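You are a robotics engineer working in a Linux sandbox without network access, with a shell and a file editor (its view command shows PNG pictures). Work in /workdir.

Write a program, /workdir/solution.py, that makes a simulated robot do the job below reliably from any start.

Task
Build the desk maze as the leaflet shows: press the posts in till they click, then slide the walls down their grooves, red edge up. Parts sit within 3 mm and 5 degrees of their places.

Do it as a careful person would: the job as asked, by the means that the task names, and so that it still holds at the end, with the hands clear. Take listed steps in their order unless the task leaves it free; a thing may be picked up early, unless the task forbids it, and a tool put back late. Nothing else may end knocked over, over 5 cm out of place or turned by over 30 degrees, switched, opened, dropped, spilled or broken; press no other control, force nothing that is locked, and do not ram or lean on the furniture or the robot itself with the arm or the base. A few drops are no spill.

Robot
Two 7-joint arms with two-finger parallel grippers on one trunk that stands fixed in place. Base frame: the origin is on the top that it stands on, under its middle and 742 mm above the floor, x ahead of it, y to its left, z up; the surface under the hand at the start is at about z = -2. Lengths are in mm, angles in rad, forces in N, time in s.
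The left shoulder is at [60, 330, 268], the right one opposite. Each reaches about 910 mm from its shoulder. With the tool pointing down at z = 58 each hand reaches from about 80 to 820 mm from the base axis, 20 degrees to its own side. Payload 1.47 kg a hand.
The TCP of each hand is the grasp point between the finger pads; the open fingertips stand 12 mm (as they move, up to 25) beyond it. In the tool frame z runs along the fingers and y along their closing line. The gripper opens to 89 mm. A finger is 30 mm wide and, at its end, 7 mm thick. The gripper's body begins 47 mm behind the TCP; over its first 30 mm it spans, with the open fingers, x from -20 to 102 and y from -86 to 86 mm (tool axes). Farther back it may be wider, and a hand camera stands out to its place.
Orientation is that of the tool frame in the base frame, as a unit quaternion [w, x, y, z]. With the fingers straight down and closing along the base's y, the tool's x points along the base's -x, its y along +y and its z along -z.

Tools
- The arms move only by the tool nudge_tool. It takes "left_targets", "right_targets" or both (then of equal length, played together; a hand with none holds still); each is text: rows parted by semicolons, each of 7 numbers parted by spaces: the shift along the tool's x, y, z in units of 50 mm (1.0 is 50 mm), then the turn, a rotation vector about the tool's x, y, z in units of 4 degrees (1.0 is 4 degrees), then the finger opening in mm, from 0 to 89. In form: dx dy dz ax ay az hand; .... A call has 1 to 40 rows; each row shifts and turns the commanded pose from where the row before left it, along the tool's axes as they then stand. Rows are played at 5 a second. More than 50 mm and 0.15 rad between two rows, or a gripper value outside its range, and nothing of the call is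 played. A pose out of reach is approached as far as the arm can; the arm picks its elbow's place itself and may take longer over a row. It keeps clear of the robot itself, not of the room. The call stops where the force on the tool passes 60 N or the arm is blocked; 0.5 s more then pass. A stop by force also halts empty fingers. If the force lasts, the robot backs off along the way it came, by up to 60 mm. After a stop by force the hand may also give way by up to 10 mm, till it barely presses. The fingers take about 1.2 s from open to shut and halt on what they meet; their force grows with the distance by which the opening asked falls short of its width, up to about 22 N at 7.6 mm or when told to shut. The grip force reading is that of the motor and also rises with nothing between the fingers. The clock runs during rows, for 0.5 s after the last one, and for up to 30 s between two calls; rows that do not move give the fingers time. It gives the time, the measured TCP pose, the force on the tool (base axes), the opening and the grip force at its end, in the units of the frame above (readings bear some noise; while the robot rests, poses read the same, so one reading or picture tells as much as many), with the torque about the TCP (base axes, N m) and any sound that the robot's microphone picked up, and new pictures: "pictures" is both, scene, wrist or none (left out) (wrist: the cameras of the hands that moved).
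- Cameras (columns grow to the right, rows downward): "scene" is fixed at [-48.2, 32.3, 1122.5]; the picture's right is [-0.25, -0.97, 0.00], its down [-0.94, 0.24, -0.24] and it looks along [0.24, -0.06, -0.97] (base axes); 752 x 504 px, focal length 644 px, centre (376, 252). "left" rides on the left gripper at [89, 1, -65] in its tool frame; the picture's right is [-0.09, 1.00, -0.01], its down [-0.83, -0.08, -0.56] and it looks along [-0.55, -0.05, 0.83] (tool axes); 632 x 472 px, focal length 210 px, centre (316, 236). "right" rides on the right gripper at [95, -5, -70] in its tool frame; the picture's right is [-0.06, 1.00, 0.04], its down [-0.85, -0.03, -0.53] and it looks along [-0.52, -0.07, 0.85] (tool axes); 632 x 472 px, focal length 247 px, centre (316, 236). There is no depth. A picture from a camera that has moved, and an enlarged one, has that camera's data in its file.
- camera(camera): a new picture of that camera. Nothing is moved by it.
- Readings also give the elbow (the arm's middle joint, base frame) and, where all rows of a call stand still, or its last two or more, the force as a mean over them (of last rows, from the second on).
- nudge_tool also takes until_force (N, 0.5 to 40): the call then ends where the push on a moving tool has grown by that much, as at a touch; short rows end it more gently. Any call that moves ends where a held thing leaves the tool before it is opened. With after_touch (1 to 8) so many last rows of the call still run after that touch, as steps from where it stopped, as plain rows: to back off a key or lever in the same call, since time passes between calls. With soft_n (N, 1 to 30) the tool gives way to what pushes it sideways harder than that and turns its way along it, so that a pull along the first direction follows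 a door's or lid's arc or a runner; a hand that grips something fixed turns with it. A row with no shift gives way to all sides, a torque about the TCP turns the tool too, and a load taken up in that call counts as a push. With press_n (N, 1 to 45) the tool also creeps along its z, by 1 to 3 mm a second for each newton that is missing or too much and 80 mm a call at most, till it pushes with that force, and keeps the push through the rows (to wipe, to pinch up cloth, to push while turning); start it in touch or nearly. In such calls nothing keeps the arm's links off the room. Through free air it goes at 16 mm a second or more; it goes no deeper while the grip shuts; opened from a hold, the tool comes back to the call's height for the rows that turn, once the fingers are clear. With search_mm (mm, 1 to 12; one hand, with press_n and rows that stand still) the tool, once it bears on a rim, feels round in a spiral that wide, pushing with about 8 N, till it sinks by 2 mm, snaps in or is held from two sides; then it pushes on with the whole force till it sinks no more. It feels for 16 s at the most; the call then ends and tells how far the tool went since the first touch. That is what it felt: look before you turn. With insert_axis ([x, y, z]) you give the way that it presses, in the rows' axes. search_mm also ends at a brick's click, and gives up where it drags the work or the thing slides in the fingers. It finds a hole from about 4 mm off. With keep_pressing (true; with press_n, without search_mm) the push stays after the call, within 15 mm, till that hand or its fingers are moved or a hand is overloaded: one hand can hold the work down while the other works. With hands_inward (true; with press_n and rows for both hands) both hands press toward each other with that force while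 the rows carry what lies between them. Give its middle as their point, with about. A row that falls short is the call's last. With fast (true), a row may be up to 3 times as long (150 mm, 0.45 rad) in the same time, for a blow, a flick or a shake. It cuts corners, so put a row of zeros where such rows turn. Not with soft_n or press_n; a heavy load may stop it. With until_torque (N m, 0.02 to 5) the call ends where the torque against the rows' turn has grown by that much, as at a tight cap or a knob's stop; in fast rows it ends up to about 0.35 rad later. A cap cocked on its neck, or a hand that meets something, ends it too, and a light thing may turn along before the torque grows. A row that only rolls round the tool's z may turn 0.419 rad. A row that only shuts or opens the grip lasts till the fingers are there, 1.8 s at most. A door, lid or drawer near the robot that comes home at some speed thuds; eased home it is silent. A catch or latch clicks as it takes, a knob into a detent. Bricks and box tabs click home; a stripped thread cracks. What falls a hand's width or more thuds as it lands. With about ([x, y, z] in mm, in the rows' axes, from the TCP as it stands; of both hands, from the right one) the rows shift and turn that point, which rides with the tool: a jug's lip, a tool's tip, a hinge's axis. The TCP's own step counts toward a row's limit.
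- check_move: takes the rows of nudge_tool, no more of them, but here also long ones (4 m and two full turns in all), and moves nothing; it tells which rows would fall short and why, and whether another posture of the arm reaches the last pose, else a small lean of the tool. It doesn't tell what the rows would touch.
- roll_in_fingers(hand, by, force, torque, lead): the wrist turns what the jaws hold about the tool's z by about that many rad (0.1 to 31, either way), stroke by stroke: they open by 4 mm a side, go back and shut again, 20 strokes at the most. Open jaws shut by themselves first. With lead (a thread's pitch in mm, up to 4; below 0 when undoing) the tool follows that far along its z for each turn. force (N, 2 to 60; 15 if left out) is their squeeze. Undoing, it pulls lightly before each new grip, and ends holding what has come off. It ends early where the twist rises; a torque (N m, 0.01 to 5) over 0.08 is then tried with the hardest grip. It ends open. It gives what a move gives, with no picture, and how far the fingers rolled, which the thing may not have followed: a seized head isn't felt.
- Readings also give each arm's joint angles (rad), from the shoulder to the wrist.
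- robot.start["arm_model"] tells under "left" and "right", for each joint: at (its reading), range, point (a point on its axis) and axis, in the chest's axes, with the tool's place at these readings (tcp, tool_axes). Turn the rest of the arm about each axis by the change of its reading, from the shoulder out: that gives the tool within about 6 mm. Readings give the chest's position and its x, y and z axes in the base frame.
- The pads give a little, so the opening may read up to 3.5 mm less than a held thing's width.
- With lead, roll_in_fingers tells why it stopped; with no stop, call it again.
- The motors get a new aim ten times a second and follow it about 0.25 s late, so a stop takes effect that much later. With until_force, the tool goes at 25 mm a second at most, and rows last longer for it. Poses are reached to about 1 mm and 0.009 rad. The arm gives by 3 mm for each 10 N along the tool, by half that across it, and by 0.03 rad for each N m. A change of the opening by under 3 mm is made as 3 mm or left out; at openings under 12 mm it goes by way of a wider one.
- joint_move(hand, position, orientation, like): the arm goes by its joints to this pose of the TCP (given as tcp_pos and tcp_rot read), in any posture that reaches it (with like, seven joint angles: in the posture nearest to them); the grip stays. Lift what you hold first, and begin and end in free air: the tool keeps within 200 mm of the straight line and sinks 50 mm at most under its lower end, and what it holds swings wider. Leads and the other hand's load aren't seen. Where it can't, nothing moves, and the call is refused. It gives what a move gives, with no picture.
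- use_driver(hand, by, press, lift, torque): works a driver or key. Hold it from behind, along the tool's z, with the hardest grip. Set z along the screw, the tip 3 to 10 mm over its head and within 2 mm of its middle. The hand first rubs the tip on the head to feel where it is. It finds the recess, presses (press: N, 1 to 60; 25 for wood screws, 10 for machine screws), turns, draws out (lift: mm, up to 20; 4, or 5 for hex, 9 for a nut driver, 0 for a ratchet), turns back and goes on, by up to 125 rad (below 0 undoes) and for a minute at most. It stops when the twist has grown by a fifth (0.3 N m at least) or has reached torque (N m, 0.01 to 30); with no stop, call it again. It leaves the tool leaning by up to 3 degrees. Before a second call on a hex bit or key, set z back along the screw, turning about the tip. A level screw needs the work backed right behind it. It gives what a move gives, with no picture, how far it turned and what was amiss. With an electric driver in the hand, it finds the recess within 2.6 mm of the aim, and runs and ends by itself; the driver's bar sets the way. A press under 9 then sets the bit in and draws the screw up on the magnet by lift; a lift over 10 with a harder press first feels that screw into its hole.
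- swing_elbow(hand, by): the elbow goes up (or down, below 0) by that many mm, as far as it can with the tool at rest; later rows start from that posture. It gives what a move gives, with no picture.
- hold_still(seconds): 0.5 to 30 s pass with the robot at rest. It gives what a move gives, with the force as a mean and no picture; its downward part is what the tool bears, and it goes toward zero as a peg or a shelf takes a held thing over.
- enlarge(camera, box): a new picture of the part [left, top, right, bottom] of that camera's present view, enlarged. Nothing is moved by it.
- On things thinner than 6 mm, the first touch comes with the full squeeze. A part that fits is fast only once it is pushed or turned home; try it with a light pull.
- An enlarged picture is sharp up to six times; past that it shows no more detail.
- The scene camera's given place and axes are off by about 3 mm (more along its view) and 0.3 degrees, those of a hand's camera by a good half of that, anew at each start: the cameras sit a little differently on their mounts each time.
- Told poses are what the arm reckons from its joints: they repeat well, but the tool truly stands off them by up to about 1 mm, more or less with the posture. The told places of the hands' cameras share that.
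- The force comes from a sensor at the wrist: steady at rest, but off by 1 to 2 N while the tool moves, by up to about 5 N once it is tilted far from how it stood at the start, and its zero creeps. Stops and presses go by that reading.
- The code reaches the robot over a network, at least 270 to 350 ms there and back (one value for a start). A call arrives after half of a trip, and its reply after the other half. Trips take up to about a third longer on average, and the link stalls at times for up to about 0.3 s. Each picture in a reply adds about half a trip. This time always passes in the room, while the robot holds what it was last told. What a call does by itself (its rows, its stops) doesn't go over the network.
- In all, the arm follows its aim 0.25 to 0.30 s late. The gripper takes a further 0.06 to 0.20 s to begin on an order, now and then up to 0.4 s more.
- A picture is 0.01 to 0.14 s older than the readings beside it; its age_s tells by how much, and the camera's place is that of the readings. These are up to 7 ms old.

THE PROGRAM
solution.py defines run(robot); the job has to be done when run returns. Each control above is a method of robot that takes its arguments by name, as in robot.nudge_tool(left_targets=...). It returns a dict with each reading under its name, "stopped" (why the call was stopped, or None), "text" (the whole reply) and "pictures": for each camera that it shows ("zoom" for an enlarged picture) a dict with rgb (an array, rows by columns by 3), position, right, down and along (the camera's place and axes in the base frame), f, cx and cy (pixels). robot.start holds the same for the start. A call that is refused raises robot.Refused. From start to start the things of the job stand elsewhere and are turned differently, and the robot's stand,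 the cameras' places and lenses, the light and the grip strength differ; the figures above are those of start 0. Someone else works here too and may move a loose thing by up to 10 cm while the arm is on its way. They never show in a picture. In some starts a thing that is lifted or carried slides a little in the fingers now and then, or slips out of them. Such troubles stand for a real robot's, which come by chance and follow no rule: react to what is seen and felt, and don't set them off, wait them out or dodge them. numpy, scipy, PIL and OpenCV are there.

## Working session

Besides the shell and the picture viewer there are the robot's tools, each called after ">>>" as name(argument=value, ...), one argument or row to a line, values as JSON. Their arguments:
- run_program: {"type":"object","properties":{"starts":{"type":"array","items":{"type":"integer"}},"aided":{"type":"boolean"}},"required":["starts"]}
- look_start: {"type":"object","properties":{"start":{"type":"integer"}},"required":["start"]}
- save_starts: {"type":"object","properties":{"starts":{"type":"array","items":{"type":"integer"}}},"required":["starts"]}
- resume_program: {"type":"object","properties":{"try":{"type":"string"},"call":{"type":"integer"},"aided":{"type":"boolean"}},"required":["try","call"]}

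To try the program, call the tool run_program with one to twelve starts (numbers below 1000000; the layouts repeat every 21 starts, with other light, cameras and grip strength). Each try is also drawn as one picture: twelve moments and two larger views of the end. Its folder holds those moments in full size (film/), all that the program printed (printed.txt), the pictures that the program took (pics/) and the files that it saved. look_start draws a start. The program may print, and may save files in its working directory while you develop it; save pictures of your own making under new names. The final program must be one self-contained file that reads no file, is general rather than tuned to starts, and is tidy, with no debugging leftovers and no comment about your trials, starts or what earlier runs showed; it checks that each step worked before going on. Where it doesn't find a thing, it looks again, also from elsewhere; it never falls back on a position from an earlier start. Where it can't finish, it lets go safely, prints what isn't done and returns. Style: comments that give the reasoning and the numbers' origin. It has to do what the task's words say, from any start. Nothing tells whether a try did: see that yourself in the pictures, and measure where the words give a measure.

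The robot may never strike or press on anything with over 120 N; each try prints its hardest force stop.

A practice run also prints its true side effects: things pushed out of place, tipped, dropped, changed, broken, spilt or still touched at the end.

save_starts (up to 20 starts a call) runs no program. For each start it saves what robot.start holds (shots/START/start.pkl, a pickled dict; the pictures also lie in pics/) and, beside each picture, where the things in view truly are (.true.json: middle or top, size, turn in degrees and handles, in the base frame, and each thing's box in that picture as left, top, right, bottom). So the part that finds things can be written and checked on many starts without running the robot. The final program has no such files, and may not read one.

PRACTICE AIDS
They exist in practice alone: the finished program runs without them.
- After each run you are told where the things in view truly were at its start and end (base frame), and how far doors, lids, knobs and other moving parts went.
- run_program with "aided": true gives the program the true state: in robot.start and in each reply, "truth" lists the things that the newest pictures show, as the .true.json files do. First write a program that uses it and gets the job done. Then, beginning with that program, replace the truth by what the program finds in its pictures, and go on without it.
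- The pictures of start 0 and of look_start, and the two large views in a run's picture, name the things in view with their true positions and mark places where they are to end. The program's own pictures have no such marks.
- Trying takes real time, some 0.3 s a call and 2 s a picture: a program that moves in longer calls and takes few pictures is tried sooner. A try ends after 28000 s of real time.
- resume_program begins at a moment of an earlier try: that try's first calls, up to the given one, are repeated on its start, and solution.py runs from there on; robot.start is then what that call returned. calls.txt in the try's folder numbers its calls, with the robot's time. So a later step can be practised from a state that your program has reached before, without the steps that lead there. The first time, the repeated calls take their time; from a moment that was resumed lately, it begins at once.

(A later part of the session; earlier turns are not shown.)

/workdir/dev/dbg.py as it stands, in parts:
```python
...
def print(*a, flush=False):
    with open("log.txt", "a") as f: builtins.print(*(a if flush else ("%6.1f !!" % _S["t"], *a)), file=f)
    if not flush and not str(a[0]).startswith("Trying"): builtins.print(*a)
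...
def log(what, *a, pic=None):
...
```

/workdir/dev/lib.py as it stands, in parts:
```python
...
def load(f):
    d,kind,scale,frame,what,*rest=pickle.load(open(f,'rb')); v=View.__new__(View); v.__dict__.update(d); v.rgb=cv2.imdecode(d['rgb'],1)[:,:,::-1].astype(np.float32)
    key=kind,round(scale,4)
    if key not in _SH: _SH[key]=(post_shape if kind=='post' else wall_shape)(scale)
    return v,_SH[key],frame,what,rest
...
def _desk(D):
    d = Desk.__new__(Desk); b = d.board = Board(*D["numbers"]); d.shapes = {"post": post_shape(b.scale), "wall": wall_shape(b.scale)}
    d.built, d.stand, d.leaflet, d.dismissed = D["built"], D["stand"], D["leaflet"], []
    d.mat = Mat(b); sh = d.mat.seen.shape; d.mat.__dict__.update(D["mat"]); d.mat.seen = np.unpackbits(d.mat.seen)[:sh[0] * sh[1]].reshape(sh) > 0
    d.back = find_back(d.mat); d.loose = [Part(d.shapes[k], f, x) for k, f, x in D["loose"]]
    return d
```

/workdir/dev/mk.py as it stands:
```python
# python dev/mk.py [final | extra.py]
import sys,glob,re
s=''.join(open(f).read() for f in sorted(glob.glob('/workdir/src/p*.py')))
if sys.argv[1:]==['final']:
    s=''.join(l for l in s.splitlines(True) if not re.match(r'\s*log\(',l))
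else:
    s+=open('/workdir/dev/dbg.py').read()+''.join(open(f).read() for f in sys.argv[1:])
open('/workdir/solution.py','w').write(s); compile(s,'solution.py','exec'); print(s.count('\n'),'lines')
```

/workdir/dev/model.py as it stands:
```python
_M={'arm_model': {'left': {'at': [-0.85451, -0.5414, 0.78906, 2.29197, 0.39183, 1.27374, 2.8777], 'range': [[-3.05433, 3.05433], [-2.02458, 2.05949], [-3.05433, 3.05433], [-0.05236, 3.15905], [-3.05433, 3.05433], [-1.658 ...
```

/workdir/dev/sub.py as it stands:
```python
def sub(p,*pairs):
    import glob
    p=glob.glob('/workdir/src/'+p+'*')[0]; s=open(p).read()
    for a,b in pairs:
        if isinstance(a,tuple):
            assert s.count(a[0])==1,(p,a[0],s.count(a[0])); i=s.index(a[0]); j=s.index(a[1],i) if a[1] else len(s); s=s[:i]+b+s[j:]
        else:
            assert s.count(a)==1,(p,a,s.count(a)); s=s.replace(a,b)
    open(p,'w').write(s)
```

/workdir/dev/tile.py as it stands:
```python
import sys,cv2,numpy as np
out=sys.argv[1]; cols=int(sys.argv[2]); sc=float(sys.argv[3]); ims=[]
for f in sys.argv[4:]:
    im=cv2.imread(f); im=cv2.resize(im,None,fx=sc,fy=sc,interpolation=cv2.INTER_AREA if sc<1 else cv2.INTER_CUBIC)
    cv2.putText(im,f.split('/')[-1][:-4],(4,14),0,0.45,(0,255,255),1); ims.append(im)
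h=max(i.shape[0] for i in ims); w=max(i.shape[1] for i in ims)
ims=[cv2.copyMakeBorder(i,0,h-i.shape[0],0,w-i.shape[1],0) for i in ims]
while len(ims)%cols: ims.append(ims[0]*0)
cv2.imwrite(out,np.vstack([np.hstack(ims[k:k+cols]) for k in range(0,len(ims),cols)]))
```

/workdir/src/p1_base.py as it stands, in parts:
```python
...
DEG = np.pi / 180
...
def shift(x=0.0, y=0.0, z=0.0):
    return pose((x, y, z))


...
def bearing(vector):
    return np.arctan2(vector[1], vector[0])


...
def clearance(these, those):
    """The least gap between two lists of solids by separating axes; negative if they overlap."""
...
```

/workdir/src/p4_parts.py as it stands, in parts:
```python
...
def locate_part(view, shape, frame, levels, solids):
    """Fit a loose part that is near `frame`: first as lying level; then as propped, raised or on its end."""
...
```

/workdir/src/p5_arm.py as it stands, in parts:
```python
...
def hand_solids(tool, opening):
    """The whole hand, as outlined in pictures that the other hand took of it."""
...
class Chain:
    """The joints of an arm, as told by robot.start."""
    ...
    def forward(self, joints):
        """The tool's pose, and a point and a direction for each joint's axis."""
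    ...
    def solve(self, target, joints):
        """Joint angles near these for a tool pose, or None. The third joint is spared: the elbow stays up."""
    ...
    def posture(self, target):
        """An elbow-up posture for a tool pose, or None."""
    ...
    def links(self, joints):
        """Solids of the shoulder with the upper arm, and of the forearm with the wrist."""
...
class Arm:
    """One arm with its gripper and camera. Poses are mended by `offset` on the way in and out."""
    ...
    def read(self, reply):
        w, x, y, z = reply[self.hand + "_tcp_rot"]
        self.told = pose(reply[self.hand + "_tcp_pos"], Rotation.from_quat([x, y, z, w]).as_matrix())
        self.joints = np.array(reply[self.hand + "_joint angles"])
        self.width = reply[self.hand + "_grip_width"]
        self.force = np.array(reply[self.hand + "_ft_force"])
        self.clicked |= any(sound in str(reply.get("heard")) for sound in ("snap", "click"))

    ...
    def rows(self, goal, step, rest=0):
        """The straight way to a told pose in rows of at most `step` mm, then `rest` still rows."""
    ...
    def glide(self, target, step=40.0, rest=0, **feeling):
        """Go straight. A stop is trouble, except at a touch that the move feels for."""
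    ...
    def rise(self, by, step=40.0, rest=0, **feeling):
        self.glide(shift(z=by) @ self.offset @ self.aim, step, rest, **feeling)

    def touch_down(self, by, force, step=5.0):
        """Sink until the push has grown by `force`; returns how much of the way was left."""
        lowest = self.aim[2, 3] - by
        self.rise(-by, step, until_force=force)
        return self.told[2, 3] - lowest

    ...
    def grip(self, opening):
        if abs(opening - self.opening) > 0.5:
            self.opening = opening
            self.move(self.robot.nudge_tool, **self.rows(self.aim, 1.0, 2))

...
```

View /workdir/runs/041_start235/film.png

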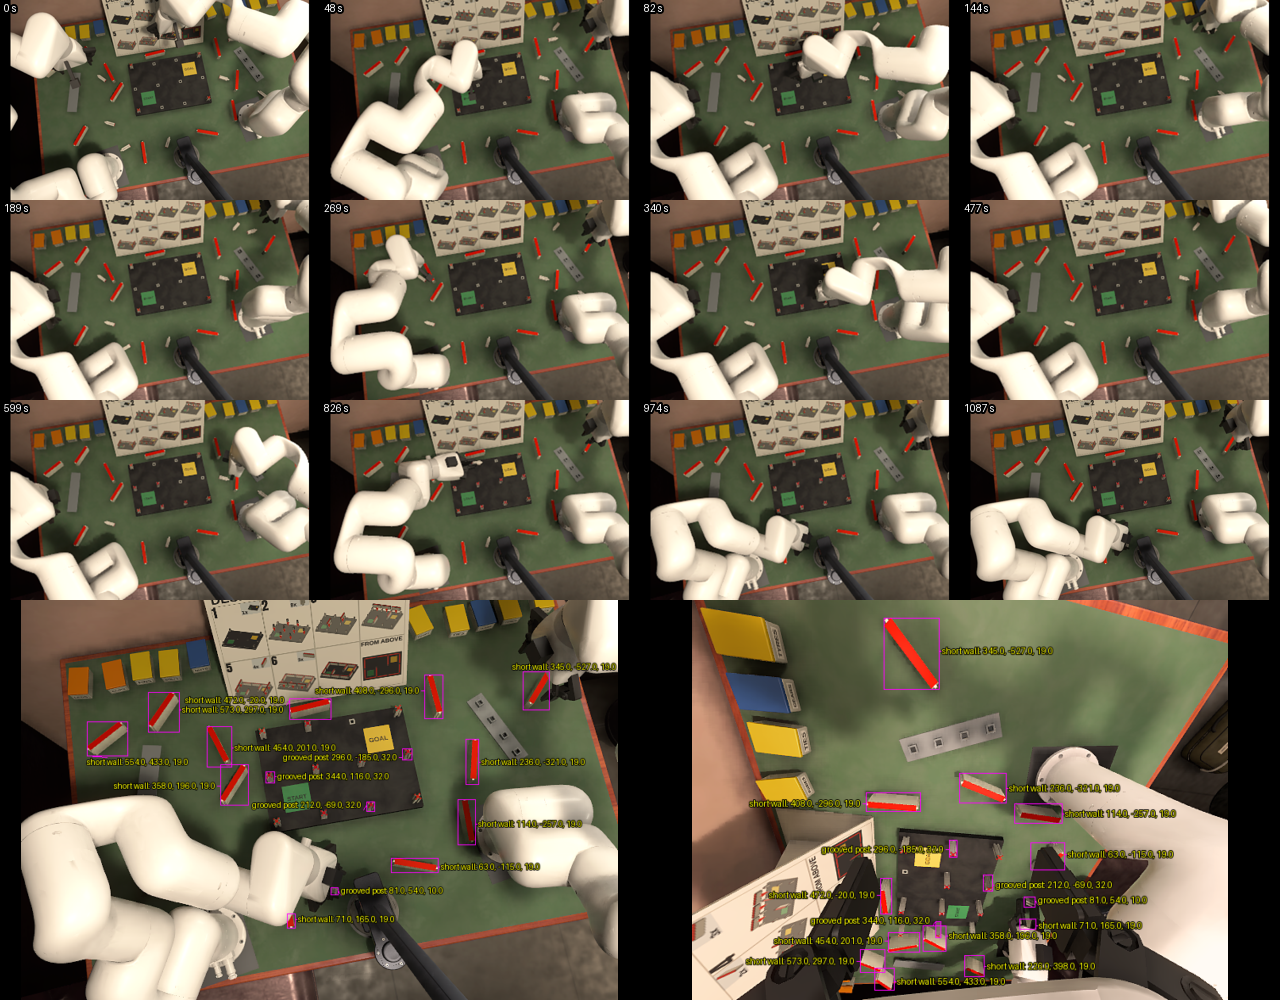

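```bash
cd /workdir/dev; grep -n " 93[67]\.\| 940\." ../runs/041_start235/calls.txt; grep -h "was blocked" ../runs/0[234]*/log.txt | grep "\.\. " | sed 's/.*was blocked//; s/;.*//' | sort | uniq -c; grep -B3 -A5 "was blocked" ../runs/041_start208/log.txt | cut -c1-220|head -12; grep "was blocked" ../runs/041_start235/log.txt | head -3 | cut -c100-; python tile.py ../view/a.png 3 0.65 ../runs/041_start213/d0{32,37,45,53,56,71}.jpg
cat > e15.py <<'E'

def _run(robot):
    robot.start.update({k:v for k,v in _M.items() if k not in robot.start})
    r=robot.hold_still(seconds=0.5); robot.start.update(r); print(r['stopped'])
    a=Arm(robot,'left'); a.opening=0
    def t(name,f):
        try: x=f(); print(name,'ok',x,a.told[:3,3].round(1),a.joints.round(2))
        except Exception as e: print(name,str(e)[:110],a.told[:3,3].round(1))
    t('check still',lambda:robot.check_move(**a.rows(a.aim,20))['text'][:200])
    t('check up',lambda:robot.check_move(**a.rows(shift(z=100)@a.aim,20))['text'][:300])
    t('check away',lambda:robot.check_move(**a.rows(shift(20,15,3)@a.aim,20))['text'][:200])
    t('still',lambda:a.rise(0,rest=2))
    t('away',lambda:a.glide(shift(12,9,2)@a.aim,step=4))
    t('up',lambda:a.rise(40,step=10))
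    t('up',lambda:a.rise(60,step=10))
E
python mk.py model.py e15.py
```

```text
397:397 936.4 s nudge_tool
398:398 937.6 s nudge_tool
400:400 940.3 s nudge_tool
     61  (arm near the robot's body)
      1  (hand on something outside)
 459.7 take left 6.41 (False,1,-0.26,0.00,0,6.00) 0 
 485.9 gripped 0.99 12.70 12.98 [-0.24 0.35 1.51] 
 487.9 set down [120.6 64.1 24.1] 
 497.4   .. [120.6, 64.1, 29.7] stopped in row 15 (left hand): the arm was blocked (arm near the robot's body); the commanded pose is now the measured one heard=None F=[-0.3, 0.7, -0.1] w=12.7
 497.4 !! Trying again: stopped in row 15 (left hand): the arm was blocked (arm near the robot's body); the commanded pose is now the measured one
 501.3 set down [120.6 64.1 24.1] 
 512.1 fetch post [170.9 -271.0 -0.24] right 9.70 (True,1,-0.44,0.00,11,6.00) 0 [0.41 -0.78 -0.00 2.94 0.03 1.42 0.05] 
 526.5 examine post [172.3 -272.8 -0.18] [3.48 -1.73 0.05] [-1.00 -0.00 -0.00] 0.79 d022
 526.5 fetch post [172.3 -272.8 -0.18] right 8.61 (False,0,-0.61,0.00,-8,6.00) 0 [0.95 -0.83 0.37 2.99 -0.14 1.40 -0.71] 
 536.4 examine post [172.2 -272.3 -0.18] [-0.11 0.49 0.00] [-1.00 -0.00 0.00] 0.83 d023
t's body); the commanded pose is now the measured one heard=None F=[-0.3, 0.0, 0.6] w=45.9
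y); the commanded pose is now the measured one
t's body); the commanded pose is now the measured one heard=None F=[-0.4, 0.0, 0.2] w=45.9
2244 lines
```

View /workdir/view/a.png

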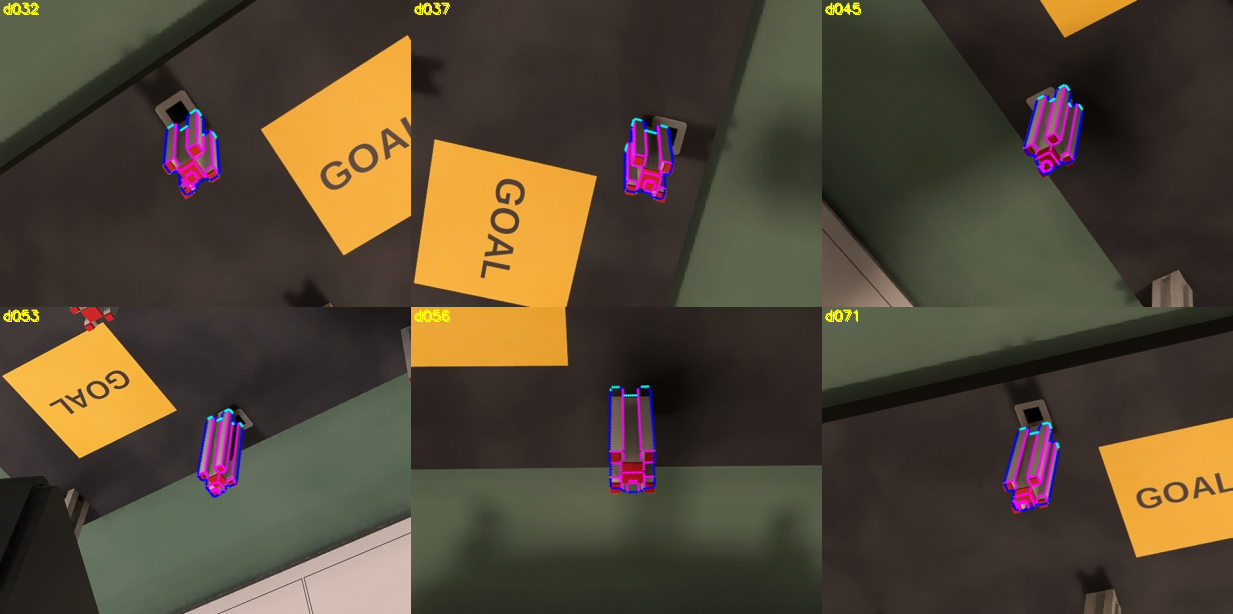

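>>> resume_program(
  try="041_start235",
  call=398,
)

```text
start 235: the program ran to its end; ended at 942 s after 9 calls; force stops 0; side effects: none; picture: runs/042_start235/film.png
truly, at the start (base frame, mm): short wall middle [573.0, 297.0, 19.0], turned -49.0 degrees; short wall middle [63.0, -115.0, 19.0], turned 61.0 degrees; short wall middle [554.0, 433.0, 19.0], turned 112.0 degrees; short wall middle [408.0, -296.0, 19.0], turned -8.0 degrees; short wall middle [454.0, 201.0, 19.0], turned 9.0 degrees; short wall middle [114.0, -257.0, 19.0], turned 168.0 degrees; short wall middle [358.0, 196.0, 19.0], turned -49.0 degrees; short wall middle [236.0, -321.0, 19.0], turned 155.0 degrees; short wall middle [226.0, 398.0, 19.0], turned 134.0 degrees; short wall middle [472.0, -20.0, 19.0], turned -95.0 degrees; short wall middle [71.0, 165.0, 19.0], turned -10.0 degrees; short wall middle [345.0, -527.0, 19.0], turned 128.0 degrees; grooved post middle [449.0, 244.0, 6.0], turned 25.0 degrees; grooved post middle [81.0, 55.0, 6.0], turned -47.0 degrees; grooved post middle [116.0, 236.0, 6.0], turned 91.0 degrees; grooved post middle [240.0, 269.0, 6.0], turned 45.0 degrees
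truly, at the end (base frame, mm): short wall middle [573.0, 297.0, 19.0], turned -49.0 degrees; short wall middle [63.0, -115.0, 19.0], turned 61.0 degrees; short wall middle [554.0, 433.0, 19.0], turned 112.0 degrees; short wall middle [408.0, -296.0, 19.0], turned -8.0 degrees; short wall middle [454.0, 201.0, 19.0], turned 9.0 degrees; short wall middle [114.0, -257.0, 19.0], turned 168.0 degrees; short wall middle [358.0, 196.0, 19.0], turned -49.0 degrees; short wall middle [236.0, -321.0, 19.0], turned 155.0 degrees; short wall middle [226.0, 398.0, 19.0], turned 134.0 degrees; short wall middle [472.0, -20.0, 19.0], turned -95.0 degrees; short wall middle [71.0, 165.0, 19.0], turned -10.0 degrees; short wall middle [345.0, -527.0, 19.0], turned 128.0 degrees; grooved post middle [212.0, -69.0, 32.0], turned 171.0 degrees; grooved post middle [81.0, 55.0, 6.0], turned -47.0 degrees; grooved post middle [345.0, 115.0, 33.0], turned 171.0 degrees; grooved post middle [296.0, -186.0, 32.0], turned 171.0 degrees
None
check still ok every row is in reach [ 86.6  61.1 176.6] [ 1.38 -0.96 -0.17  3.01  0.28  0.84  2.04]
check up ok every row is in reach [ 86.6  61.1 176.6] [ 1.38 -0.96 -0.17  3.01  0.28  0.84  2.04]
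check away ok every row is in reach [ 86.6  61.1 176.6] [ 1.38 -0.96 -0.17  3.01  0.28  0.84  2.04]
still ok None [ 86.6  61.1 176.6] [ 1.38 -0.96 -0.17  3.01  0.28  0.84  2.04]
away ok None [ 98.9  70.2 178.8] [ 1.34 -0.99 -0.2   3.01  0.26  0.88  2.  ]
up ok None [ 98.7  70.2 219.2] [ 1.32 -1.03 -0.17  2.92  0.25  1.02  2.04]
up ok None [ 98.9  70.3 278.9] [ 1.32 -1.04 -0.15  2.75  0.24  1.18  2.1 ]
```

```bash
cd /workdir/dev; cat > ed.py <<'E'
from sub import sub
sub('p4',('(*range(-35, 36, 7), 90), 15)','(*range(-35, 36, 7), 90, -90), 15)'),('then as propped, raised or on its end.','then as propped, raised or on an end.'))
E
python ed.py; cat > t38.py <<'E'
from lib import *
for n in (32,37,45,53,56,58,63,71,74):
    v,sh,fr,_,rest=load(f'/workdir/runs/041_start213/d{n:03d}.pkl'); t=time.time()
    f,s=locate_part(v,sh,rest[0],rest[2],rest[3]); print(n,f[:3,3],f[2,:3],round(s,2),round(bearing(f[:,0])/DEG%90),round(time.time()-t,1))
E
python t38.py; cat ../src/p6*.py
```

```text
32 [442.17 -19.18  35.99] [ 0. -0.  1.] 0.88 83 5.3
37 [441.9  -17.96  36.02] [-0.01  0.    1.  ] 0.82 82 5.1
45 [441.37 -19.16  35.5 ] [-0.01 -0.01  1.  ] 0.84 83 8.9
53 [440.84 -18.18  34.91] [-0.01 -0.    1.  ] 0.88 83 9.2
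56 [441.03 -18.61  35.86] [-0.01  0.    1.  ] 0.88 83 8.3
58 [442.15 -19.4   36.16] [-0. -0.  1.] 0.83 83 8.8
63 [435.8  -32.18  15.98] [-1. -0.  0.] 0.2 43 5.2
71 [443.05 -19.33  35.6 ] [0. 0. 1.] 0.89 83 4.9
74 [441.69 -20.05  36.73] [-0.  0.  1.] 0.89 83 8.4


# --------------------------------------------------------------------------- the desk

class Part:
    """A loose part."""

    def __init__(self, shape, frame, distance=np.inf):
        self.shape, self.frame = shape, frame
        self.distance = distance  # of the nearest camera that has seen it there
        self.cost = 1.0  # of taking it, when last planned
        self.bumps = 0  # of the fingers on something beside it
        self.setbacks = 0  # while in a hand
        self.failures = collections.Counter()  # by the traits of the grasps that failed on it

    @property
    def solid(self):
        return self.frame, self.shape.bounds


class Desk:
    """What is known of the things on the table."""

    def __init__(self, board, shoulders, views):
        self.board = board
        self.shapes = {"post": post_shape(board.scale), "wall": wall_shape(board.scale)}
        self.built = {"post": list(CORNERS), "wall": []}
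        self.loose = []
        self.dismissed = []  # poses of what has turned out not to be a part
        # The robot's fixed parts: the camera mast on its foot and bracket, and the arms' columns.
        self.stand = [*rod((-3, 0, 0), (-3, 0, 65), 52), (np.eye(4), box((-100, 70), 54, (60, 105))),
                      *rod((-15, 0, 100), (-45, 0, 900), 22)]
        for x, y, z in shoulders:
            self.stand += rod((x, y, 0), (x, y, 16), 63) + rod((x, y, 0), (x, y, z + 50), 50)
        self.mat = Mat(board)
        for view in views:
            self.mat.add(view)
        self.leaflet, self.back = find_leaflet(self.mat, views), find_back(self.mat)

    def seat(self, kind, place):
        """The pose of a post at a node, or of a wall on an edge."""
        if kind == "post":
            return self.board.at(place, HEIGHT / 2)
        return self.board.at(np.add(*place) / 2, HEIGHT / 2) @ turn(z=bearing(np.subtract(*place)))

    def maze(self):
        return [(self.seat(kind, place), self.shapes[kind].bounds)
                for kind, places in self.built.items() for place in places]

    def slab(self):
        return self.board.frame, self.board.scale * box(
            3 * PITCH + 2 * BOARD_RIM, 2 * PITCH + 2 * BOARD_RIM, (-BOARD_THICK, 0))

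    def kit(self, but=None):
        return self.maze() + [part.solid for part in self.loose if part is not but]

    def things(self, but=None):
        """All that a hand has to keep off, apart from the robot itself: table, board, then the rest."""
        table = self.mat.plane, box(3000, 3000, (-500, 0))
        return [table, self.slab(), grown(self.leaflet, 6), *self.back, *self.kit(but)]

    def level(self, point):
        """The height of what is under a point: the board or the table."""
        frame, bounds = self.slab()
        over = (np.abs(apply(inverse(frame), point)[:2]) < bounds[1, :2]).all()
        return self.board.z if over else self.board.table

    def levels_near(self, frame):
        """The heights on which the ends of a part at this pose may rest."""
        return sorted({self.level(point) for point in frame[:3, 3] + corners(box(60, 60, 0))})

    def way_out(self, part):
        """The shift that draws a part from under the leaflet's side; lifted there, it would tip the leaflet over."""
        sheet, (left, right) = self.leaflet[0], self.leaflet[1][:, 0] + (-12, 12)
        x, _, z = apply(inverse(sheet) @ part.frame, corners(part.shape.bounds)).T
        under = x[(z < -6) & (left < x) & (x < right)]
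        return sheet[:3, 0] * min(left - under.max(initial=left), right - under.min(initial=right), key=abs)

    def follow(self, off):
        """The board is loose and may creep. A sighting is off by as much, so it counts by half."""
        self.board = Board(*(self.board.numbers + np.r_[off[:2] / 2, 0, 0, 0]))

    def parts(self, kind):
        return [part for part in self.loose if part.shape.kind == kind]

    def notice(self, view, centre, half):
        """Take note of the standing walls and the free-lying posts within `half` of `centre`."""
        self.mat.add(view)
        for frame in spot_walls(view, self.board.table, self.board.scale):
            self.enter(view, "wall", frame)
        for frame, rating in self.bars(view, centre, half) if len(self.built["post"]) < len(NODES) else ():
            if rating > 0.25:
                self.enter(view, "post", frame @ turn(y=np.pi / 2))

    def bars(self, view, centre, half):
        """What may be posts on the table: (pose, rating). Labels, strips and highlights rate under 0.2."""
        scale = self.board.scale
        ring = np.array([(np.cos(a), np.sin(a), 0) for a in np.arange(24) * np.pi / 12]) * 32
        for frame, contrast in spot_bars(view, (*centre[:2], self.board.table + (WIDTH - 4) * scale), half,
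                                         (HEIGHT + 2) * scale, WIDTH * scale):
            yield frame @ shift(z=(4 - WIDTH / 2) * scale), contrast * self.mat.bare(frame[:3, 3] + ring).mean() ** 2

    def enter(self, view, kind, frame):
        """Add a sighting on the table to the list of loose parts, unless something known accounts for it."""
        shape, middle = self.shapes[kind], frame[:3, 3]
        distance = np.linalg.norm(view.eye - middle)
        known = [part for part in self.parts(kind) if clearance([part.solid], [(frame, shape.bounds)]) < -1]
        screens = [self.leaflet, *self.back, *self.stand, *self.maze()]
        if kind == "post":
            screens += [part.solid for part in self.parts("wall")]
        top = apply(frame, 1.1 * corners(shape.bounds))
        top = top[top[:, 2] > middle[2]]
        if (self.level(middle) != self.board.table or distance > 1.7 * (view.eye[2] - middle[2])
                or any(apart(other, frame) < 14 for other in self.dismissed) or not view.shows(top).all()
                or not view.shows(top.mean(0), [grown(solid, 3) for solid in screens]).all()):
            return
        if not known:
            self.loose.append(Part(shape, frame, distance))
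        elif distance < known[0].distance:
            known[0].frame, known[0].distance = frame, distance

    def suspects(self, view, kind, centre):
        """Rough poses of red or white things that nothing known accounts for, the likeliest part first."""
        board, length = self.board, self.shapes[kind].size.max()
        rims = [(board.at(node), box(WIDTH, WIDTH, 0)) for node in SOCKETS]
        accounted = [grown(solid, 2) for solid in self.things()[2:] + rims + self.stand + view.screens]
        smooth, unknown = cv2.GaussianBlur(view.rgb, (0, 0), 0.8), view.covered(accounted) == 0
        broad = np.ones((int(1.7 * HEIGHT * view.pixels_per_mm(centre)) | 1,) * 2)
        light = np.log(smooth[..., ::2].min(2) + 8)
        ground = cv2.erode(np.where(unknown, light, np.median(light)), broad)
        lighter = light - cv2.dilate(ground, broad) > 0.3
        white = lighter & ~self.mat.tinted(view) & (greenness(smooth) < 0.2) & (yellowness(smooth) < 0.4)
        mask = ndimage.binary_closing(white | (redness(smooth) > 0.4), iterations=2) & unknown
        found = []
        for frame, long, wide, _, _ in patches(view, ndimage.binary_opening(mask, np.ones((3, 3))), board.z):
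            # A part that has fallen or been moved lies on the board or where the mat was bare.
            line = apply(frame, np.outer(np.linspace(-0.4, 0.4, 9), (long, 0, 0)))
            new = max(self.mat.bare(line).mean(), self.level(frame[:3, 3]) == board.z)
            on_desk = new or self.mat.bare(apply(frame, corners(box(long + 30, wide + 30, 0)))).mean() > 0.5
            if 0.3 < long / length < 2.5 and on_desk:
                doubt = abs(np.log(long / length)) + max(1 - wide / WIDTH, 0) - new
                # In a long blob, a part may make up either end.
                for end in (-1, 1) if long > 1.4 * length else (0,):
                    found.append((doubt, frame @ shift(end * (long - length) / 2)))
        if kind == "post":  # one that touches something pale merges with it, but it is still a bar
            found += [(0.5 - 7 * rating, frame) for frame, rating in self.bars(view, centre, 250)
                      if view.shows(frame[:3, 3], accounted).all()]
        else:  # of one that stands on the dark board, only the top may show
            found += [(-2, frame) for frame in spot_walls(view, board.z, board.scale)
                      if self.level(frame[:3, 3]) == board.z and view.shows(apply(frame, HEIGHT / 2 * UP), accounted)]
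        lying = turn(y=np.pi / 2) if kind == "post" else np.eye(4)
        found.sort(key=lambda suspect: suspect[0] + apart(suspect[1], pose(centre)) / 300)
        return [frame @ lying for _, frame in found if apart(frame, pose(centre)) < 250]
```

```bash
cd /workdir/dev; sed -n 392,402p ../runs/041_start235/calls.txt; cat > e15.py <<'E'

def _run(robot):
    import pickle,glob
    robot.start.update({k:v for k,v in _M.items() if k not in robot.start})
    r=robot.hold_still(seconds=0.5); robot.start.update(r); print(r['stopped'],r['t'])
    a=Arm(robot,'left'); d=_desk(pickle.load(open(sorted(glob.glob('/workdir/runs/041_start235/state*'))[-1],'rb')))
    def t(name,f):
        try: x=f()
        except Exception as e: x=str(e)[:90]
        u,l=a.chain.links(a.joints); H=hand_solids(a.told,a.width)
        print(name,x,a.told[:3,3].round(1),a.joints.round(2),a.width,np.round([clearance(H,d.stand),clearance(H,u),clearance(l,d.stand)],1))
    t('now',lambda:0)
    t('grip',lambda:a.grip(0))
    t('check up',lambda:robot.check_move(**a.rows(shift(z=100)@a.aim,20))['text'][:300])
    t('up',lambda:a.rise(100,step=20))
    t('check up',lambda:robot.check_move(**a.rows(shift(z=100)@a.aim,20))['text'][:300])
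    t('away',lambda:a.glide(shift(8,6,2)@a.aim,step=4))
    t('up',lambda:a.rise(40,step=10))
    t('up',lambda:a.rise(60,step=10))
E
python mk.py model.py e15.py
```

```text
392 923.8 s check_move
393 925.3 s nudge_tool
394 926.8 s nudge_tool
395 928.2 s nudge_tool
396 934.5 s nudge_tool
397 936.4 s nudge_tool
398 937.6 s nudge_tool
399 939.3 s nudge_tool
400 940.3 s nudge_tool
401 942.0 s nudge_tool
402 943.0 s nudge_tool
2248 lines
```

>>> resume_program(
  try="041_start235",
  call=396,
)

```text
start 235: the program ran to its end; ended at 940 s after 9 calls; force stops 0; side effects: none; picture: runs/043_start235/film.png
truly, at the start (base frame, mm): short wall middle [573.0, 297.0, 19.0], turned -49.0 degrees; short wall middle [63.0, -115.0, 19.0], turned 61.0 degrees; short wall middle [554.0, 433.0, 19.0], turned 112.0 degrees; short wall middle [408.0, -296.0, 19.0], turned -8.0 degrees; short wall middle [454.0, 201.0, 19.0], turned 9.0 degrees; short wall middle [114.0, -257.0, 19.0], turned 168.0 degrees; short wall middle [358.0, 196.0, 19.0], turned -49.0 degrees; short wall middle [236.0, -321.0, 19.0], turned 155.0 degrees; short wall middle [226.0, 398.0, 19.0], turned 134.0 degrees; short wall middle [472.0, -20.0, 19.0], turned -95.0 degrees; short wall middle [71.0, 165.0, 19.0], turned -10.0 degrees; short wall middle [345.0, -527.0, 19.0], turned 128.0 degrees; grooved post middle [449.0, 244.0, 6.0], turned 25.0 degrees; grooved post middle [81.0, 55.0, 6.0], turned -47.0 degrees; grooved post middle [116.0, 236.0, 6.0], turned 91.0 degrees; grooved post middle [240.0, 269.0, 6.0], turned 45.0 degrees
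truly, at the end (base frame, mm): short wall middle [573.0, 297.0, 19.0], turned -49.0 degrees; short wall middle [63.0, -115.0, 19.0], turned 61.0 degrees; short wall middle [554.0, 433.0, 19.0], turned 112.0 degrees; short wall middle [408.0, -296.0, 19.0], turned -8.0 degrees; short wall middle [454.0, 201.0, 19.0], turned 9.0 degrees; short wall middle [114.0, -257.0, 19.0], turned 168.0 degrees; short wall middle [358.0, 196.0, 19.0], turned -49.0 degrees; short wall middle [236.0, -321.0, 19.0], turned 155.0 degrees; short wall middle [226.0, 398.0, 19.0], turned 134.0 degrees; short wall middle [472.0, -20.0, 19.0], turned -95.0 degrees; short wall middle [71.0, 165.0, 19.0], turned -10.0 degrees; short wall middle [345.0, -527.0, 19.0], turned 128.0 degrees; grooved post middle [212.0, -69.0, 32.0], turned 171.0 degrees; grooved post middle [81.0, 55.0, 6.0], turned -47.0 degrees; grooved post middle [345.0, 115.0, 33.0], turned 171.0 degrees; grooved post middle [296.0, -186.0, 32.0], turned 171.0 degrees
None 928.7
now 0 [86.9 61.9 65.3] [ 1.71 -0.54 -0.44  3.15  0.49  0.24  1.77] 58.9 [26.5 30.  -8.3]
grip None [86.9 61.9 65.3] [ 1.71 -0.54 -0.44  3.15  0.49  0.24  1.77] 0.0 [17.4 30.  -8.3]
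check up every row is in reach [86.9 61.9 65.3] [ 1.71 -0.54 -0.44  3.15  0.49  0.24  1.77] 0.0 [17.4 30.  -8.3]
up None [ 87.2  62.5 165.2] [ 1.38 -0.95 -0.17  3.04  0.29  0.8   2.02] 0.0 [30 30 30]
check up every row is in reach [ 87.2  62.5 165.2] [ 1.38 -0.95 -0.17  3.04  0.29  0.8   2.02] 0.0 [30 30 30]
away None [ 94.7  67.7 167.5] [ 1.35 -0.96 -0.19  3.04  0.27  0.83  2.  ] 0.0 [30 30 30]
up None [ 94.9  67.6 207.5] [ 1.33 -1.02 -0.16  2.95  0.26  0.98  2.04] 0.0 [30 30 30]
up None [ 95.1  67.4 267.8] [ 1.33 -1.03 -0.14  2.78  0.25  1.15  2.1 ] 0.0 [30 30 30]
```

```bash
cd /workdir/dev; python - <<'E'
s=open('e15.py').read()
s=s[:s.index("    t('now'")]+'''    a.opening=58.6
    t('down',lambda:a.touch_down(a.told[2,3]-30.0,8.0,2.0))
    t('grip',lambda:a.grip(0))
    t('up',lambda:a.rise(100,step=20))
    t('check up',lambda:robot.check_move(**a.rows(shift(z=100)@a.aim,20))['text'][:300])
    if a.told[2,3]<60: t('up again',lambda:a.rise(100,step=15))
    if a.told[2,3]<60: t('up slow',lambda:a.rise(10,step=2))
    if a.told[2,3]<60: t('up',lambda:a.rise(40,step=15))
    if a.told[2,3]<60: t('aside',lambda:a.glide(shift(28,-28,100)@a.aim,step=15))
'''
open('e15.py','w').write(s)
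E
python mk.py model.py e15.py
```

```text
2249 lines
```

>>> resume_program(
  try="041_start235",
  call=396,
)

```text
start 235: the program ran to its end; ended at 936 s after 6 calls; force stops 0; side effects: none; picture: runs/044_start235/film.png
truly, at the start (base frame, mm): short wall middle [573.0, 297.0, 19.0], turned -49.0 degrees; short wall middle [63.0, -115.0, 19.0], turned 61.0 degrees; short wall middle [554.0, 433.0, 19.0], turned 112.0 degrees; short wall middle [408.0, -296.0, 19.0], turned -8.0 degrees; short wall middle [454.0, 201.0, 19.0], turned 9.0 degrees; short wall middle [114.0, -257.0, 19.0], turned 168.0 degrees; short wall middle [358.0, 196.0, 19.0], turned -49.0 degrees; short wall middle [236.0, -321.0, 19.0], turned 155.0 degrees; short wall middle [226.0, 398.0, 19.0], turned 134.0 degrees; short wall middle [472.0, -20.0, 19.0], turned -95.0 degrees; short wall middle [71.0, 165.0, 19.0], turned -10.0 degrees; short wall middle [345.0, -527.0, 19.0], turned 128.0 degrees; grooved post middle [449.0, 244.0, 6.0], turned 25.0 degrees; grooved post middle [81.0, 55.0, 6.0], turned -47.0 degrees; grooved post middle [116.0, 236.0, 6.0], turned 91.0 degrees; grooved post middle [240.0, 269.0, 6.0], turned 45.0 degrees
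truly, at the end (base frame, mm): short wall middle [573.0, 297.0, 19.0], turned -49.0 degrees; short wall middle [63.0, -115.0, 19.0], turned 61.0 degrees; short wall middle [554.0, 433.0, 19.0], turned 112.0 degrees; short wall middle [408.0, -296.0, 19.0], turned -8.0 degrees; short wall middle [454.0, 201.0, 19.0], turned 9.0 degrees; short wall middle [114.0, -257.0, 19.0], turned 168.0 degrees; short wall middle [358.0, 196.0, 19.0], turned -49.0 degrees; short wall middle [236.0, -321.0, 19.0], turned 155.0 degrees; short wall middle [226.0, 398.0, 19.0], turned 134.0 degrees; short wall middle [472.0, -20.0, 19.0], turned -95.0 degrees; short wall middle [71.0, 165.0, 19.0], turned -10.0 degrees; short wall middle [345.0, -527.0, 19.0], turned 128.0 degrees; grooved post middle [212.0, -69.0, 32.0], turned 171.0 degrees; grooved post middle [81.0, 55.0, 6.0], turned -47.0 degrees; grooved post middle [345.0, 115.0, 33.0], turned 171.0 degrees; grooved post middle [296.0, -186.0, 32.0], turned 171.0 degrees
None 928.7
down stopped in row 6 (left hand): the arm was blocked (arm near the robot's body); the command [87.2 61.6 57.1] [ 1.81 -0.5  -0.52  3.15  0.54  0.18  1.72] 58.9 [26.7 30.  -6.9]
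grip None [87.1 61.4 57.1] [ 1.81 -0.5  -0.52  3.15  0.54  0.18  1.72] 0.0 [20.6 30.  -6.9]
up None [ 87.5  61.6 157.5] [ 1.37 -0.92 -0.16  3.05  0.32  0.77  2.  ] 0.0 [30.  30.  26.7]
check up every row is in reach [ 87.5  61.6 157.5] [ 1.37 -0.92 -0.16  3.05  0.32  0.77  2.  ] 0.0 [30.  30.  26.7]
```

```bash
cd /workdir/dev; grep -n -A4 "^class Blocked" ../src/p1*.py; cat > t39.py <<'E'
from lib import *
from lib import _desk
exec(open('model.py').read())
d=_desk(pickle.load(open(sorted(glob.glob('/workdir/runs/041_start235/state*'))[-1],'rb')))
st=pickle.load(open('/workdir/shots/0/start.pkl','rb')); c=Chain(st,'left')
J=np.array([1.71,-0.54,-0.44,3.15,0.49,0.24,1.77]); T=c.forward(J)[0]; print(T[:3,3])
def cl(j): u,l=c.links(j); return [round(clearance([s],d.stand),1) for s in l]
low=c.posture(shift(z=31-T[2,3])@T); print('low',low,cl(low))
high=c.solve(shift(z=140-T[2,3])@T,low); print('high',high,cl(high))
j=high
for z in (120,100,80,65,57,45,31):
    j=c.solve(shift(z=z-T[2,3])@T,j); print(z,j,cl(j) if j is not None else '')
    if j is None: break
print(cl(J))
E
python t39.py
```

```text
62:class Blocked(Trouble):
63-    """A hand has fallen short, at the end of its reach or of the room that the robot leaves it."""
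64-
65-
66-class Lost(Trouble):
[88.02 60.32 66.47]
low [ 1.53 -0.23 -0.04  3.01  1.48  0.27  0.99] [30, 30, 30, 30, 30, 30, 30, 30, 30, 30, 30, 30]
high [ 1.17 -0.85  0.11  3.06  0.64  0.76  1.76] [np.float64(25.4), np.float64(29.4), 30, np.float64(25.9), 30, 30, 30, 30, 30, 30, 30, 30]
120 [ 1.14 -0.78  0.19  3.08  0.77  0.7   1.66] [np.float64(18.9), np.float64(20.5), 30, np.float64(19.4), np.float64(25.0), np.float64(25.2), 30, np.float64(25.9), 30, 30, 30, 30]
100 [ 1.04 -0.7   0.35  3.08  0.98  0.67  1.51] [np.float64(17.6), np.float64(15.8), 30, np.float64(16.6), np.float64(16.2), np.float64(16.9), 30, np.float64(29.5), 30, 30, 30, 30]
80 [ 1.07 -0.58  0.36  3.08  1.09  0.57  1.41] [np.float64(17.0), np.float64(15.3), 30, np.float64(15.2), np.float64(23.9), 30, np.float64(26.1), np.float64(24.7), 30, 30, 30, 30]
65 [ 1.1  -0.48  0.36  3.07  1.2   0.49  1.31] [np.float64(19.9), np.float64(17.5), 30, np.float64(17.3), np.float64(29.6), 30, 30, np.float64(29.5), 30, 30, 30, 30]
57 [ 1.11 -0.43  0.36  3.06  1.27  0.45  1.24] [np.float64(22.8), np.float64(19.7), 30, np.float64(19.7), 30, 30, 30, 30, 30, 30, 30, 30]
45 [ 1.13 -0.34  0.36  3.04  1.38  0.4   1.13] [np.float64(29.0), np.float64(23.8), 30, np.float64(24.8), 30, 30, 30, 30, 30, 30, 30, 30]
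31 [ 1.14 -0.24  0.36  3.    1.52  0.35  0.98] [30, 30, 30, 30, 30, 30, 30, 30, 30, 30, 30, 30]
[np.float64(-7.8), np.float64(14.4), np.float64(18.8), np.float64(-7.5), 30, 30, 30, 30, 30, 30, 30, 30]
```

```bash
cd /workdir/dev; cat > t40.py <<'E'
import glob,re
for f in sorted(glob.glob('/workdir/runs/0[34][12378]_start*/log.txt')):
    L=open(f).read().split('\n'); last=None
    for i,l in enumerate(L):
        w=l.split()
        if len(w)<2: continue
        if w[1]=='fetch': last=l
        if w[1]=='take' and last:
            J=re.findall(r'\[(.*?)\]',last); j=[float(x) for x in J[-1].split()]
            if j[3]>2.96: print(f[14:26],last.split()[2],J[0],' '.join(w[2:5]),j[2:6],'|',' / '.join(' '.join(x.split()[1:3])[:22] for x in L[i+1:i+3]))
E
python t40.py
```

```text
031_start114 post 142.2 191.4 0.27 left 6.16 (False,0,0.61,0.00,-19,6.00) [0.22, 3.03, -0.34, 1.32] | gripped -0.40 / inspect post
031_start123 post 218.9 228.2 -0.59 left 3.41 (False,1,0.26,0.00,-15,6.00) [0.19, 3.02, 0.42, 1.22] | gripped -0.26 / inspect post
031_start123 post 173.4 -250.0 -0.59 right 8.12 (False,1,0.61,0.00,-8,6.00) [0.38, 3.0, -0.16, 1.38] | gripped -0.86 / refused it
031_start124 post 171.5 -272.6 -0.62 right 7.61 (False,0,-0.61,0.00,-8,6.00) [0.37, 2.99, -0.14, 1.4] | gripped -0.30 / inspect post
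031_start124 wall 116.9 -54.6 12.3 right 1.22 (False,0,-0.14,0.00,-10,6.00) [0.0, 2.97, 0.13, 0.8] | gripped -0.59 / inspect wall
031_start130 post 78.4 51.1 6.48 left 11.44 (True,1,-0.44,0.00,0,6.00) [-0.09, 3.04, 0.47, 0.71] | left hand / !! Trying
031_start130 post 139.1 -414.6 6.47 right 8.51 (False,1,0.61,0.00,-8,6.00) [0.38, 2.98, -0.1, 1.46] | !! Trying / fetch post
031_start130 post 138.7 -413.7 6.53 right 11.33 (False,1,0.75,0.00,0,6.00) [0.38, 2.98, -0.1, 1.46] | !! Trying / fetch post
032_start117 post 74.0 -121.4 -0.54 right 1.50 (False,1,0.14,0.00,-15,6.00) [-0.19, 3.01, 0.13, 1.05] | gripped 0.21 / inspect post
032_start143 post 267.4 288.1 -2.11 left 2.16 (False,1,0.14,0.00,-15,6.00) [-0.09, 2.99, 0.06, 1.07] | gripped -0.91 / inspect post
032_start151 post 140.7 -413.6 6.02 right 8.10 (False,1,0.61,0.00,-8,6.00) [0.39, 2.97, -0.1, 1.45] | !! Trying / fetch post
032_start151 post 140.3 -413.7 6.03 right 10.19 (False,1,0.61,0.00,-8,3.00) [0.39, 2.98, -0.1, 1.45] | !! Trying / fetch post
033_start128 post 218.3 281.4 -0.05 left 6.09 (False,0,0.75,0.00,-8,6.00) [-0.08, 3.01, 0.29, 1.3] | gripped -0.55 / inspect post
033_start128 post 215.8 -307.1 -0.05 right 6.39 (False,1,0.44,0.00,-8,6.00) [0.44, 3.0, -0.17, 1.3] | gripped 0.06 / refused it
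033_start139 post 209.1 221.5 -1.89 left 3.62 (False,0,0.26,0.00,-15,6.00) [0.22, 3.02, 0.42, 1.25] | gripped -0.01 / inspect post
033_start141 wall 64.3 -106.1 9.39 right 1.38 (False,0,-0.14,0.00,10,6.00) [0.34, 3.04, 0.46, 0.99] | gripped -0.49 / inspect wall
033_start144 post 219.1 228.6 -0.83 left 1.65 (False,1,0.14,0.00,-15,6.00) [0.19, 3.02, 0.42, 1.22] | gripped -0.52 / inspect post
033_start144 post 173.3 -247.9 -0.83 right 8.11 (False,1,0.75,0.00,0,6.00) [0.4, 2.99, -0.14, 1.37] | gripped 0.29 / set down
037_start134 wall 98.0 63.7 -1.87 left 6.40 (False,0,-0.14,0.00,30,6.00) [-0.46, 3.05, -0.51, 0.96] | gripped -0.47 / inspect wall
037_start138 post 73.6 -120.6 -0.08 right 1.51 (False,1,0.14,0.00,-15,6.00) [-0.22, 3.0, 0.11, 1.05] | gripped -0.67 / inspect post
037_start138 post 218.8 290.8 -0.08 left 4.27 (False,0,0.44,0.00,-19,6.00) [-0.34, 2.98, 0.07, 1.28] | gripped -0.72 / inspect post
037_start144 post 172.7 -248.0 -0.62 right 8.11 (False,1,0.75,0.00,0,6.00) [0.4, 2.99, -0.14, 1.38] | gripped -0.33 / set down
037_start145 post 171.4 -272.6 -0.72 right 7.52 (False,0,-0.61,0.00,-8,6.00) [0.37, 2.99, -0.14, 1.4] | gripped -0.74 / inspect post
037_start145 wall 116.8 -55.0 12.2 right 1.27 (False,0,-0.14,0.00,-10,6.00) [0.0, 2.97, 0.13, 0.8] | gripped 0.10 / inspect wall
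038_start201 post 72.6 -120.0 -0.53 right 1.49 (False,1,0.14,0.00,-15,6.00) [-0.21, 3.0, 0.11, 1.05] | gripped 0.73 / inspect post
038_start204 wall 63.9 -106.3 9.24 right 1.39 (False,0,-0.14,0.00,10,6.00) [0.35, 3.04, 0.47, 0.99] | gripped -0.19 / inspect wall
038_start206 post 267.7 290.6 -2.00 left 2.16 (False,1,0.14,0.00,-15,6.00) [-0.08, 2.99, 0.06, 1.08] | gripped -0.43 / inspect post
038_start208 post 172.2 -272.8 -0.43 right 7.27 (False,0,-0.61,0.00,-8,6.00) [0.37, 2.99, -0.14, 1.4] | gripped -0.57 / inspect post
038_start208 post 120.5 57.7 -0.51 left 6.56 (False,0,0.14,0.00,15,6.00) [0.03, 3.0, 0.08, 0.78] | gripped -0.09 / set down
038_start208 post 120.5 57.7 -0.51 left 6.26 (False,0,0.14,0.00,15,6.00) [0.03, 3.0, 0.08, 0.78] | gripped 0.08 / set down
038_start208 post 120.5 57.7 -0.51 left 6.81 (False,0,0.14,0.00,15,6.00) [0.03, 3.0, 0.08, 0.78] | gripped 0.30 / set down
038_start214 post 79.5 53.8 6.52 left 11.25 (True,1,-0.44,0.00,0,6.00) [-0.14, 3.04, 0.42, 0.67] | .. [86.1, / !! Trying
038_start214 post 138.8 -413.6 6.60 right 8.32 (False,1,0.61,0.00,-8,6.00) [0.39, 2.98, -0.1, 1.46] | !! Trying / fetch post
038_start214 post 138.7 -414.1 6.57 right 10.39 (False,1,0.61,0.00,-8,3.00) [0.39, 2.98, -0.1, 1.46] | right hand / !! Trying
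041_start206 post 270.5 293.0 -1.97 left 2.15 (False,0,-0.14,0.00,-15,6.00) [0.26, 3.02, 0.24, 1.06] | gripped 0.94 / inspect post
041_start208 post 172.3 -272.8 -0.18 right 7.22 (False,0,-0.61,0.00,-8,6.00) [0.37, 2.99, -0.14, 1.4] | gripped 1.55 / inspect post
041_start208 post 120.6 57.8 -0.24 left 6.48 (False,0,0.14,0.00,15,6.00) [0.03, 3.0, 0.08, 0.78] | gripped 0.93 / !! Trying
041_start208 post 37.3 107.7 -0.24 left 6.51 (False,0,0.26,0.00,-15,6.00) [-0.03, 3.07, 0.68, 1.09] | gripped 0.42 / inspect post
041_start212 post 219.5 282.7 -0.25 left 6.77 (False,0,0.44,0.00,-15,6.00) [-0.12, 3.01, 0.27, 1.28] | gripped 0.05 / inspect post
041_start225 wall 64.0 -105.6 9.94 right 1.38 (False,0,-0.14,0.00,10,6.00) [0.32, 3.04, 0.45, 0.98] | gripped -0.47 / inspect wall
041_start227 post 230.7 228.8 -1.83 left 2.15 (False,1,0.14,0.00,-19,6.00) [-0.03, 3.01, 0.24, 1.12] | gripped -1.22 / inspect post
041_start228 post 218.7 230.1 -0.64 left 1.96 (False,1,0.14,0.00,-15,6.00) [0.21, 3.02, 0.44, 1.23] | gripped 0.67 / inspect post
041_start228 post 172.4 -247.3 -0.64 right 8.11 (False,1,0.75,0.00,0,6.00) [0.4, 2.99, -0.14, 1.37] | gripped 2.05 / refused it
041_start229 post 171.5 -272.5 -0.78 right 7.54 (False,0,-0.61,0.00,-8,6.00) [0.37, 2.99, -0.14, 1.4] | gripped -0.25 / inspect post
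041_start229 wall 115.6 -55.0 12.1 right 1.36 (False,0,-0.14,0.00,-10,6.00) [0.0, 2.97, 0.13, 0.8] | gripped -0.17 / inspect wall
041_start235 post 140.6 -414.3 6.73 right 8.09 (False,1,0.61,0.00,-8,6.00) [0.4, 2.97, -0.1, 1.45] | !! Trying / fetch post
041_start235 post 238.7 269.5 6.69 left 3.94 (False,1,0.26,0.00,-15,6.00) [-0.44, 2.97, 0.06, 1.19] | gripped 0.45 / inspect post
041_start235 post 140.3 -414.1 6.76 right 10.06 (False,1,0.61,0.00,-8,3.00) [0.4, 2.97, -0.1, 1.45] | gripped -0.11 / refused it
041_start235 post 79.3 55.9 6.69 left 11.42 (True,1,-0.44,0.00,0,6.00) [-0.11, 3.04, 0.45, 0.69] | gripped -0.29 / .. [86.2,
```

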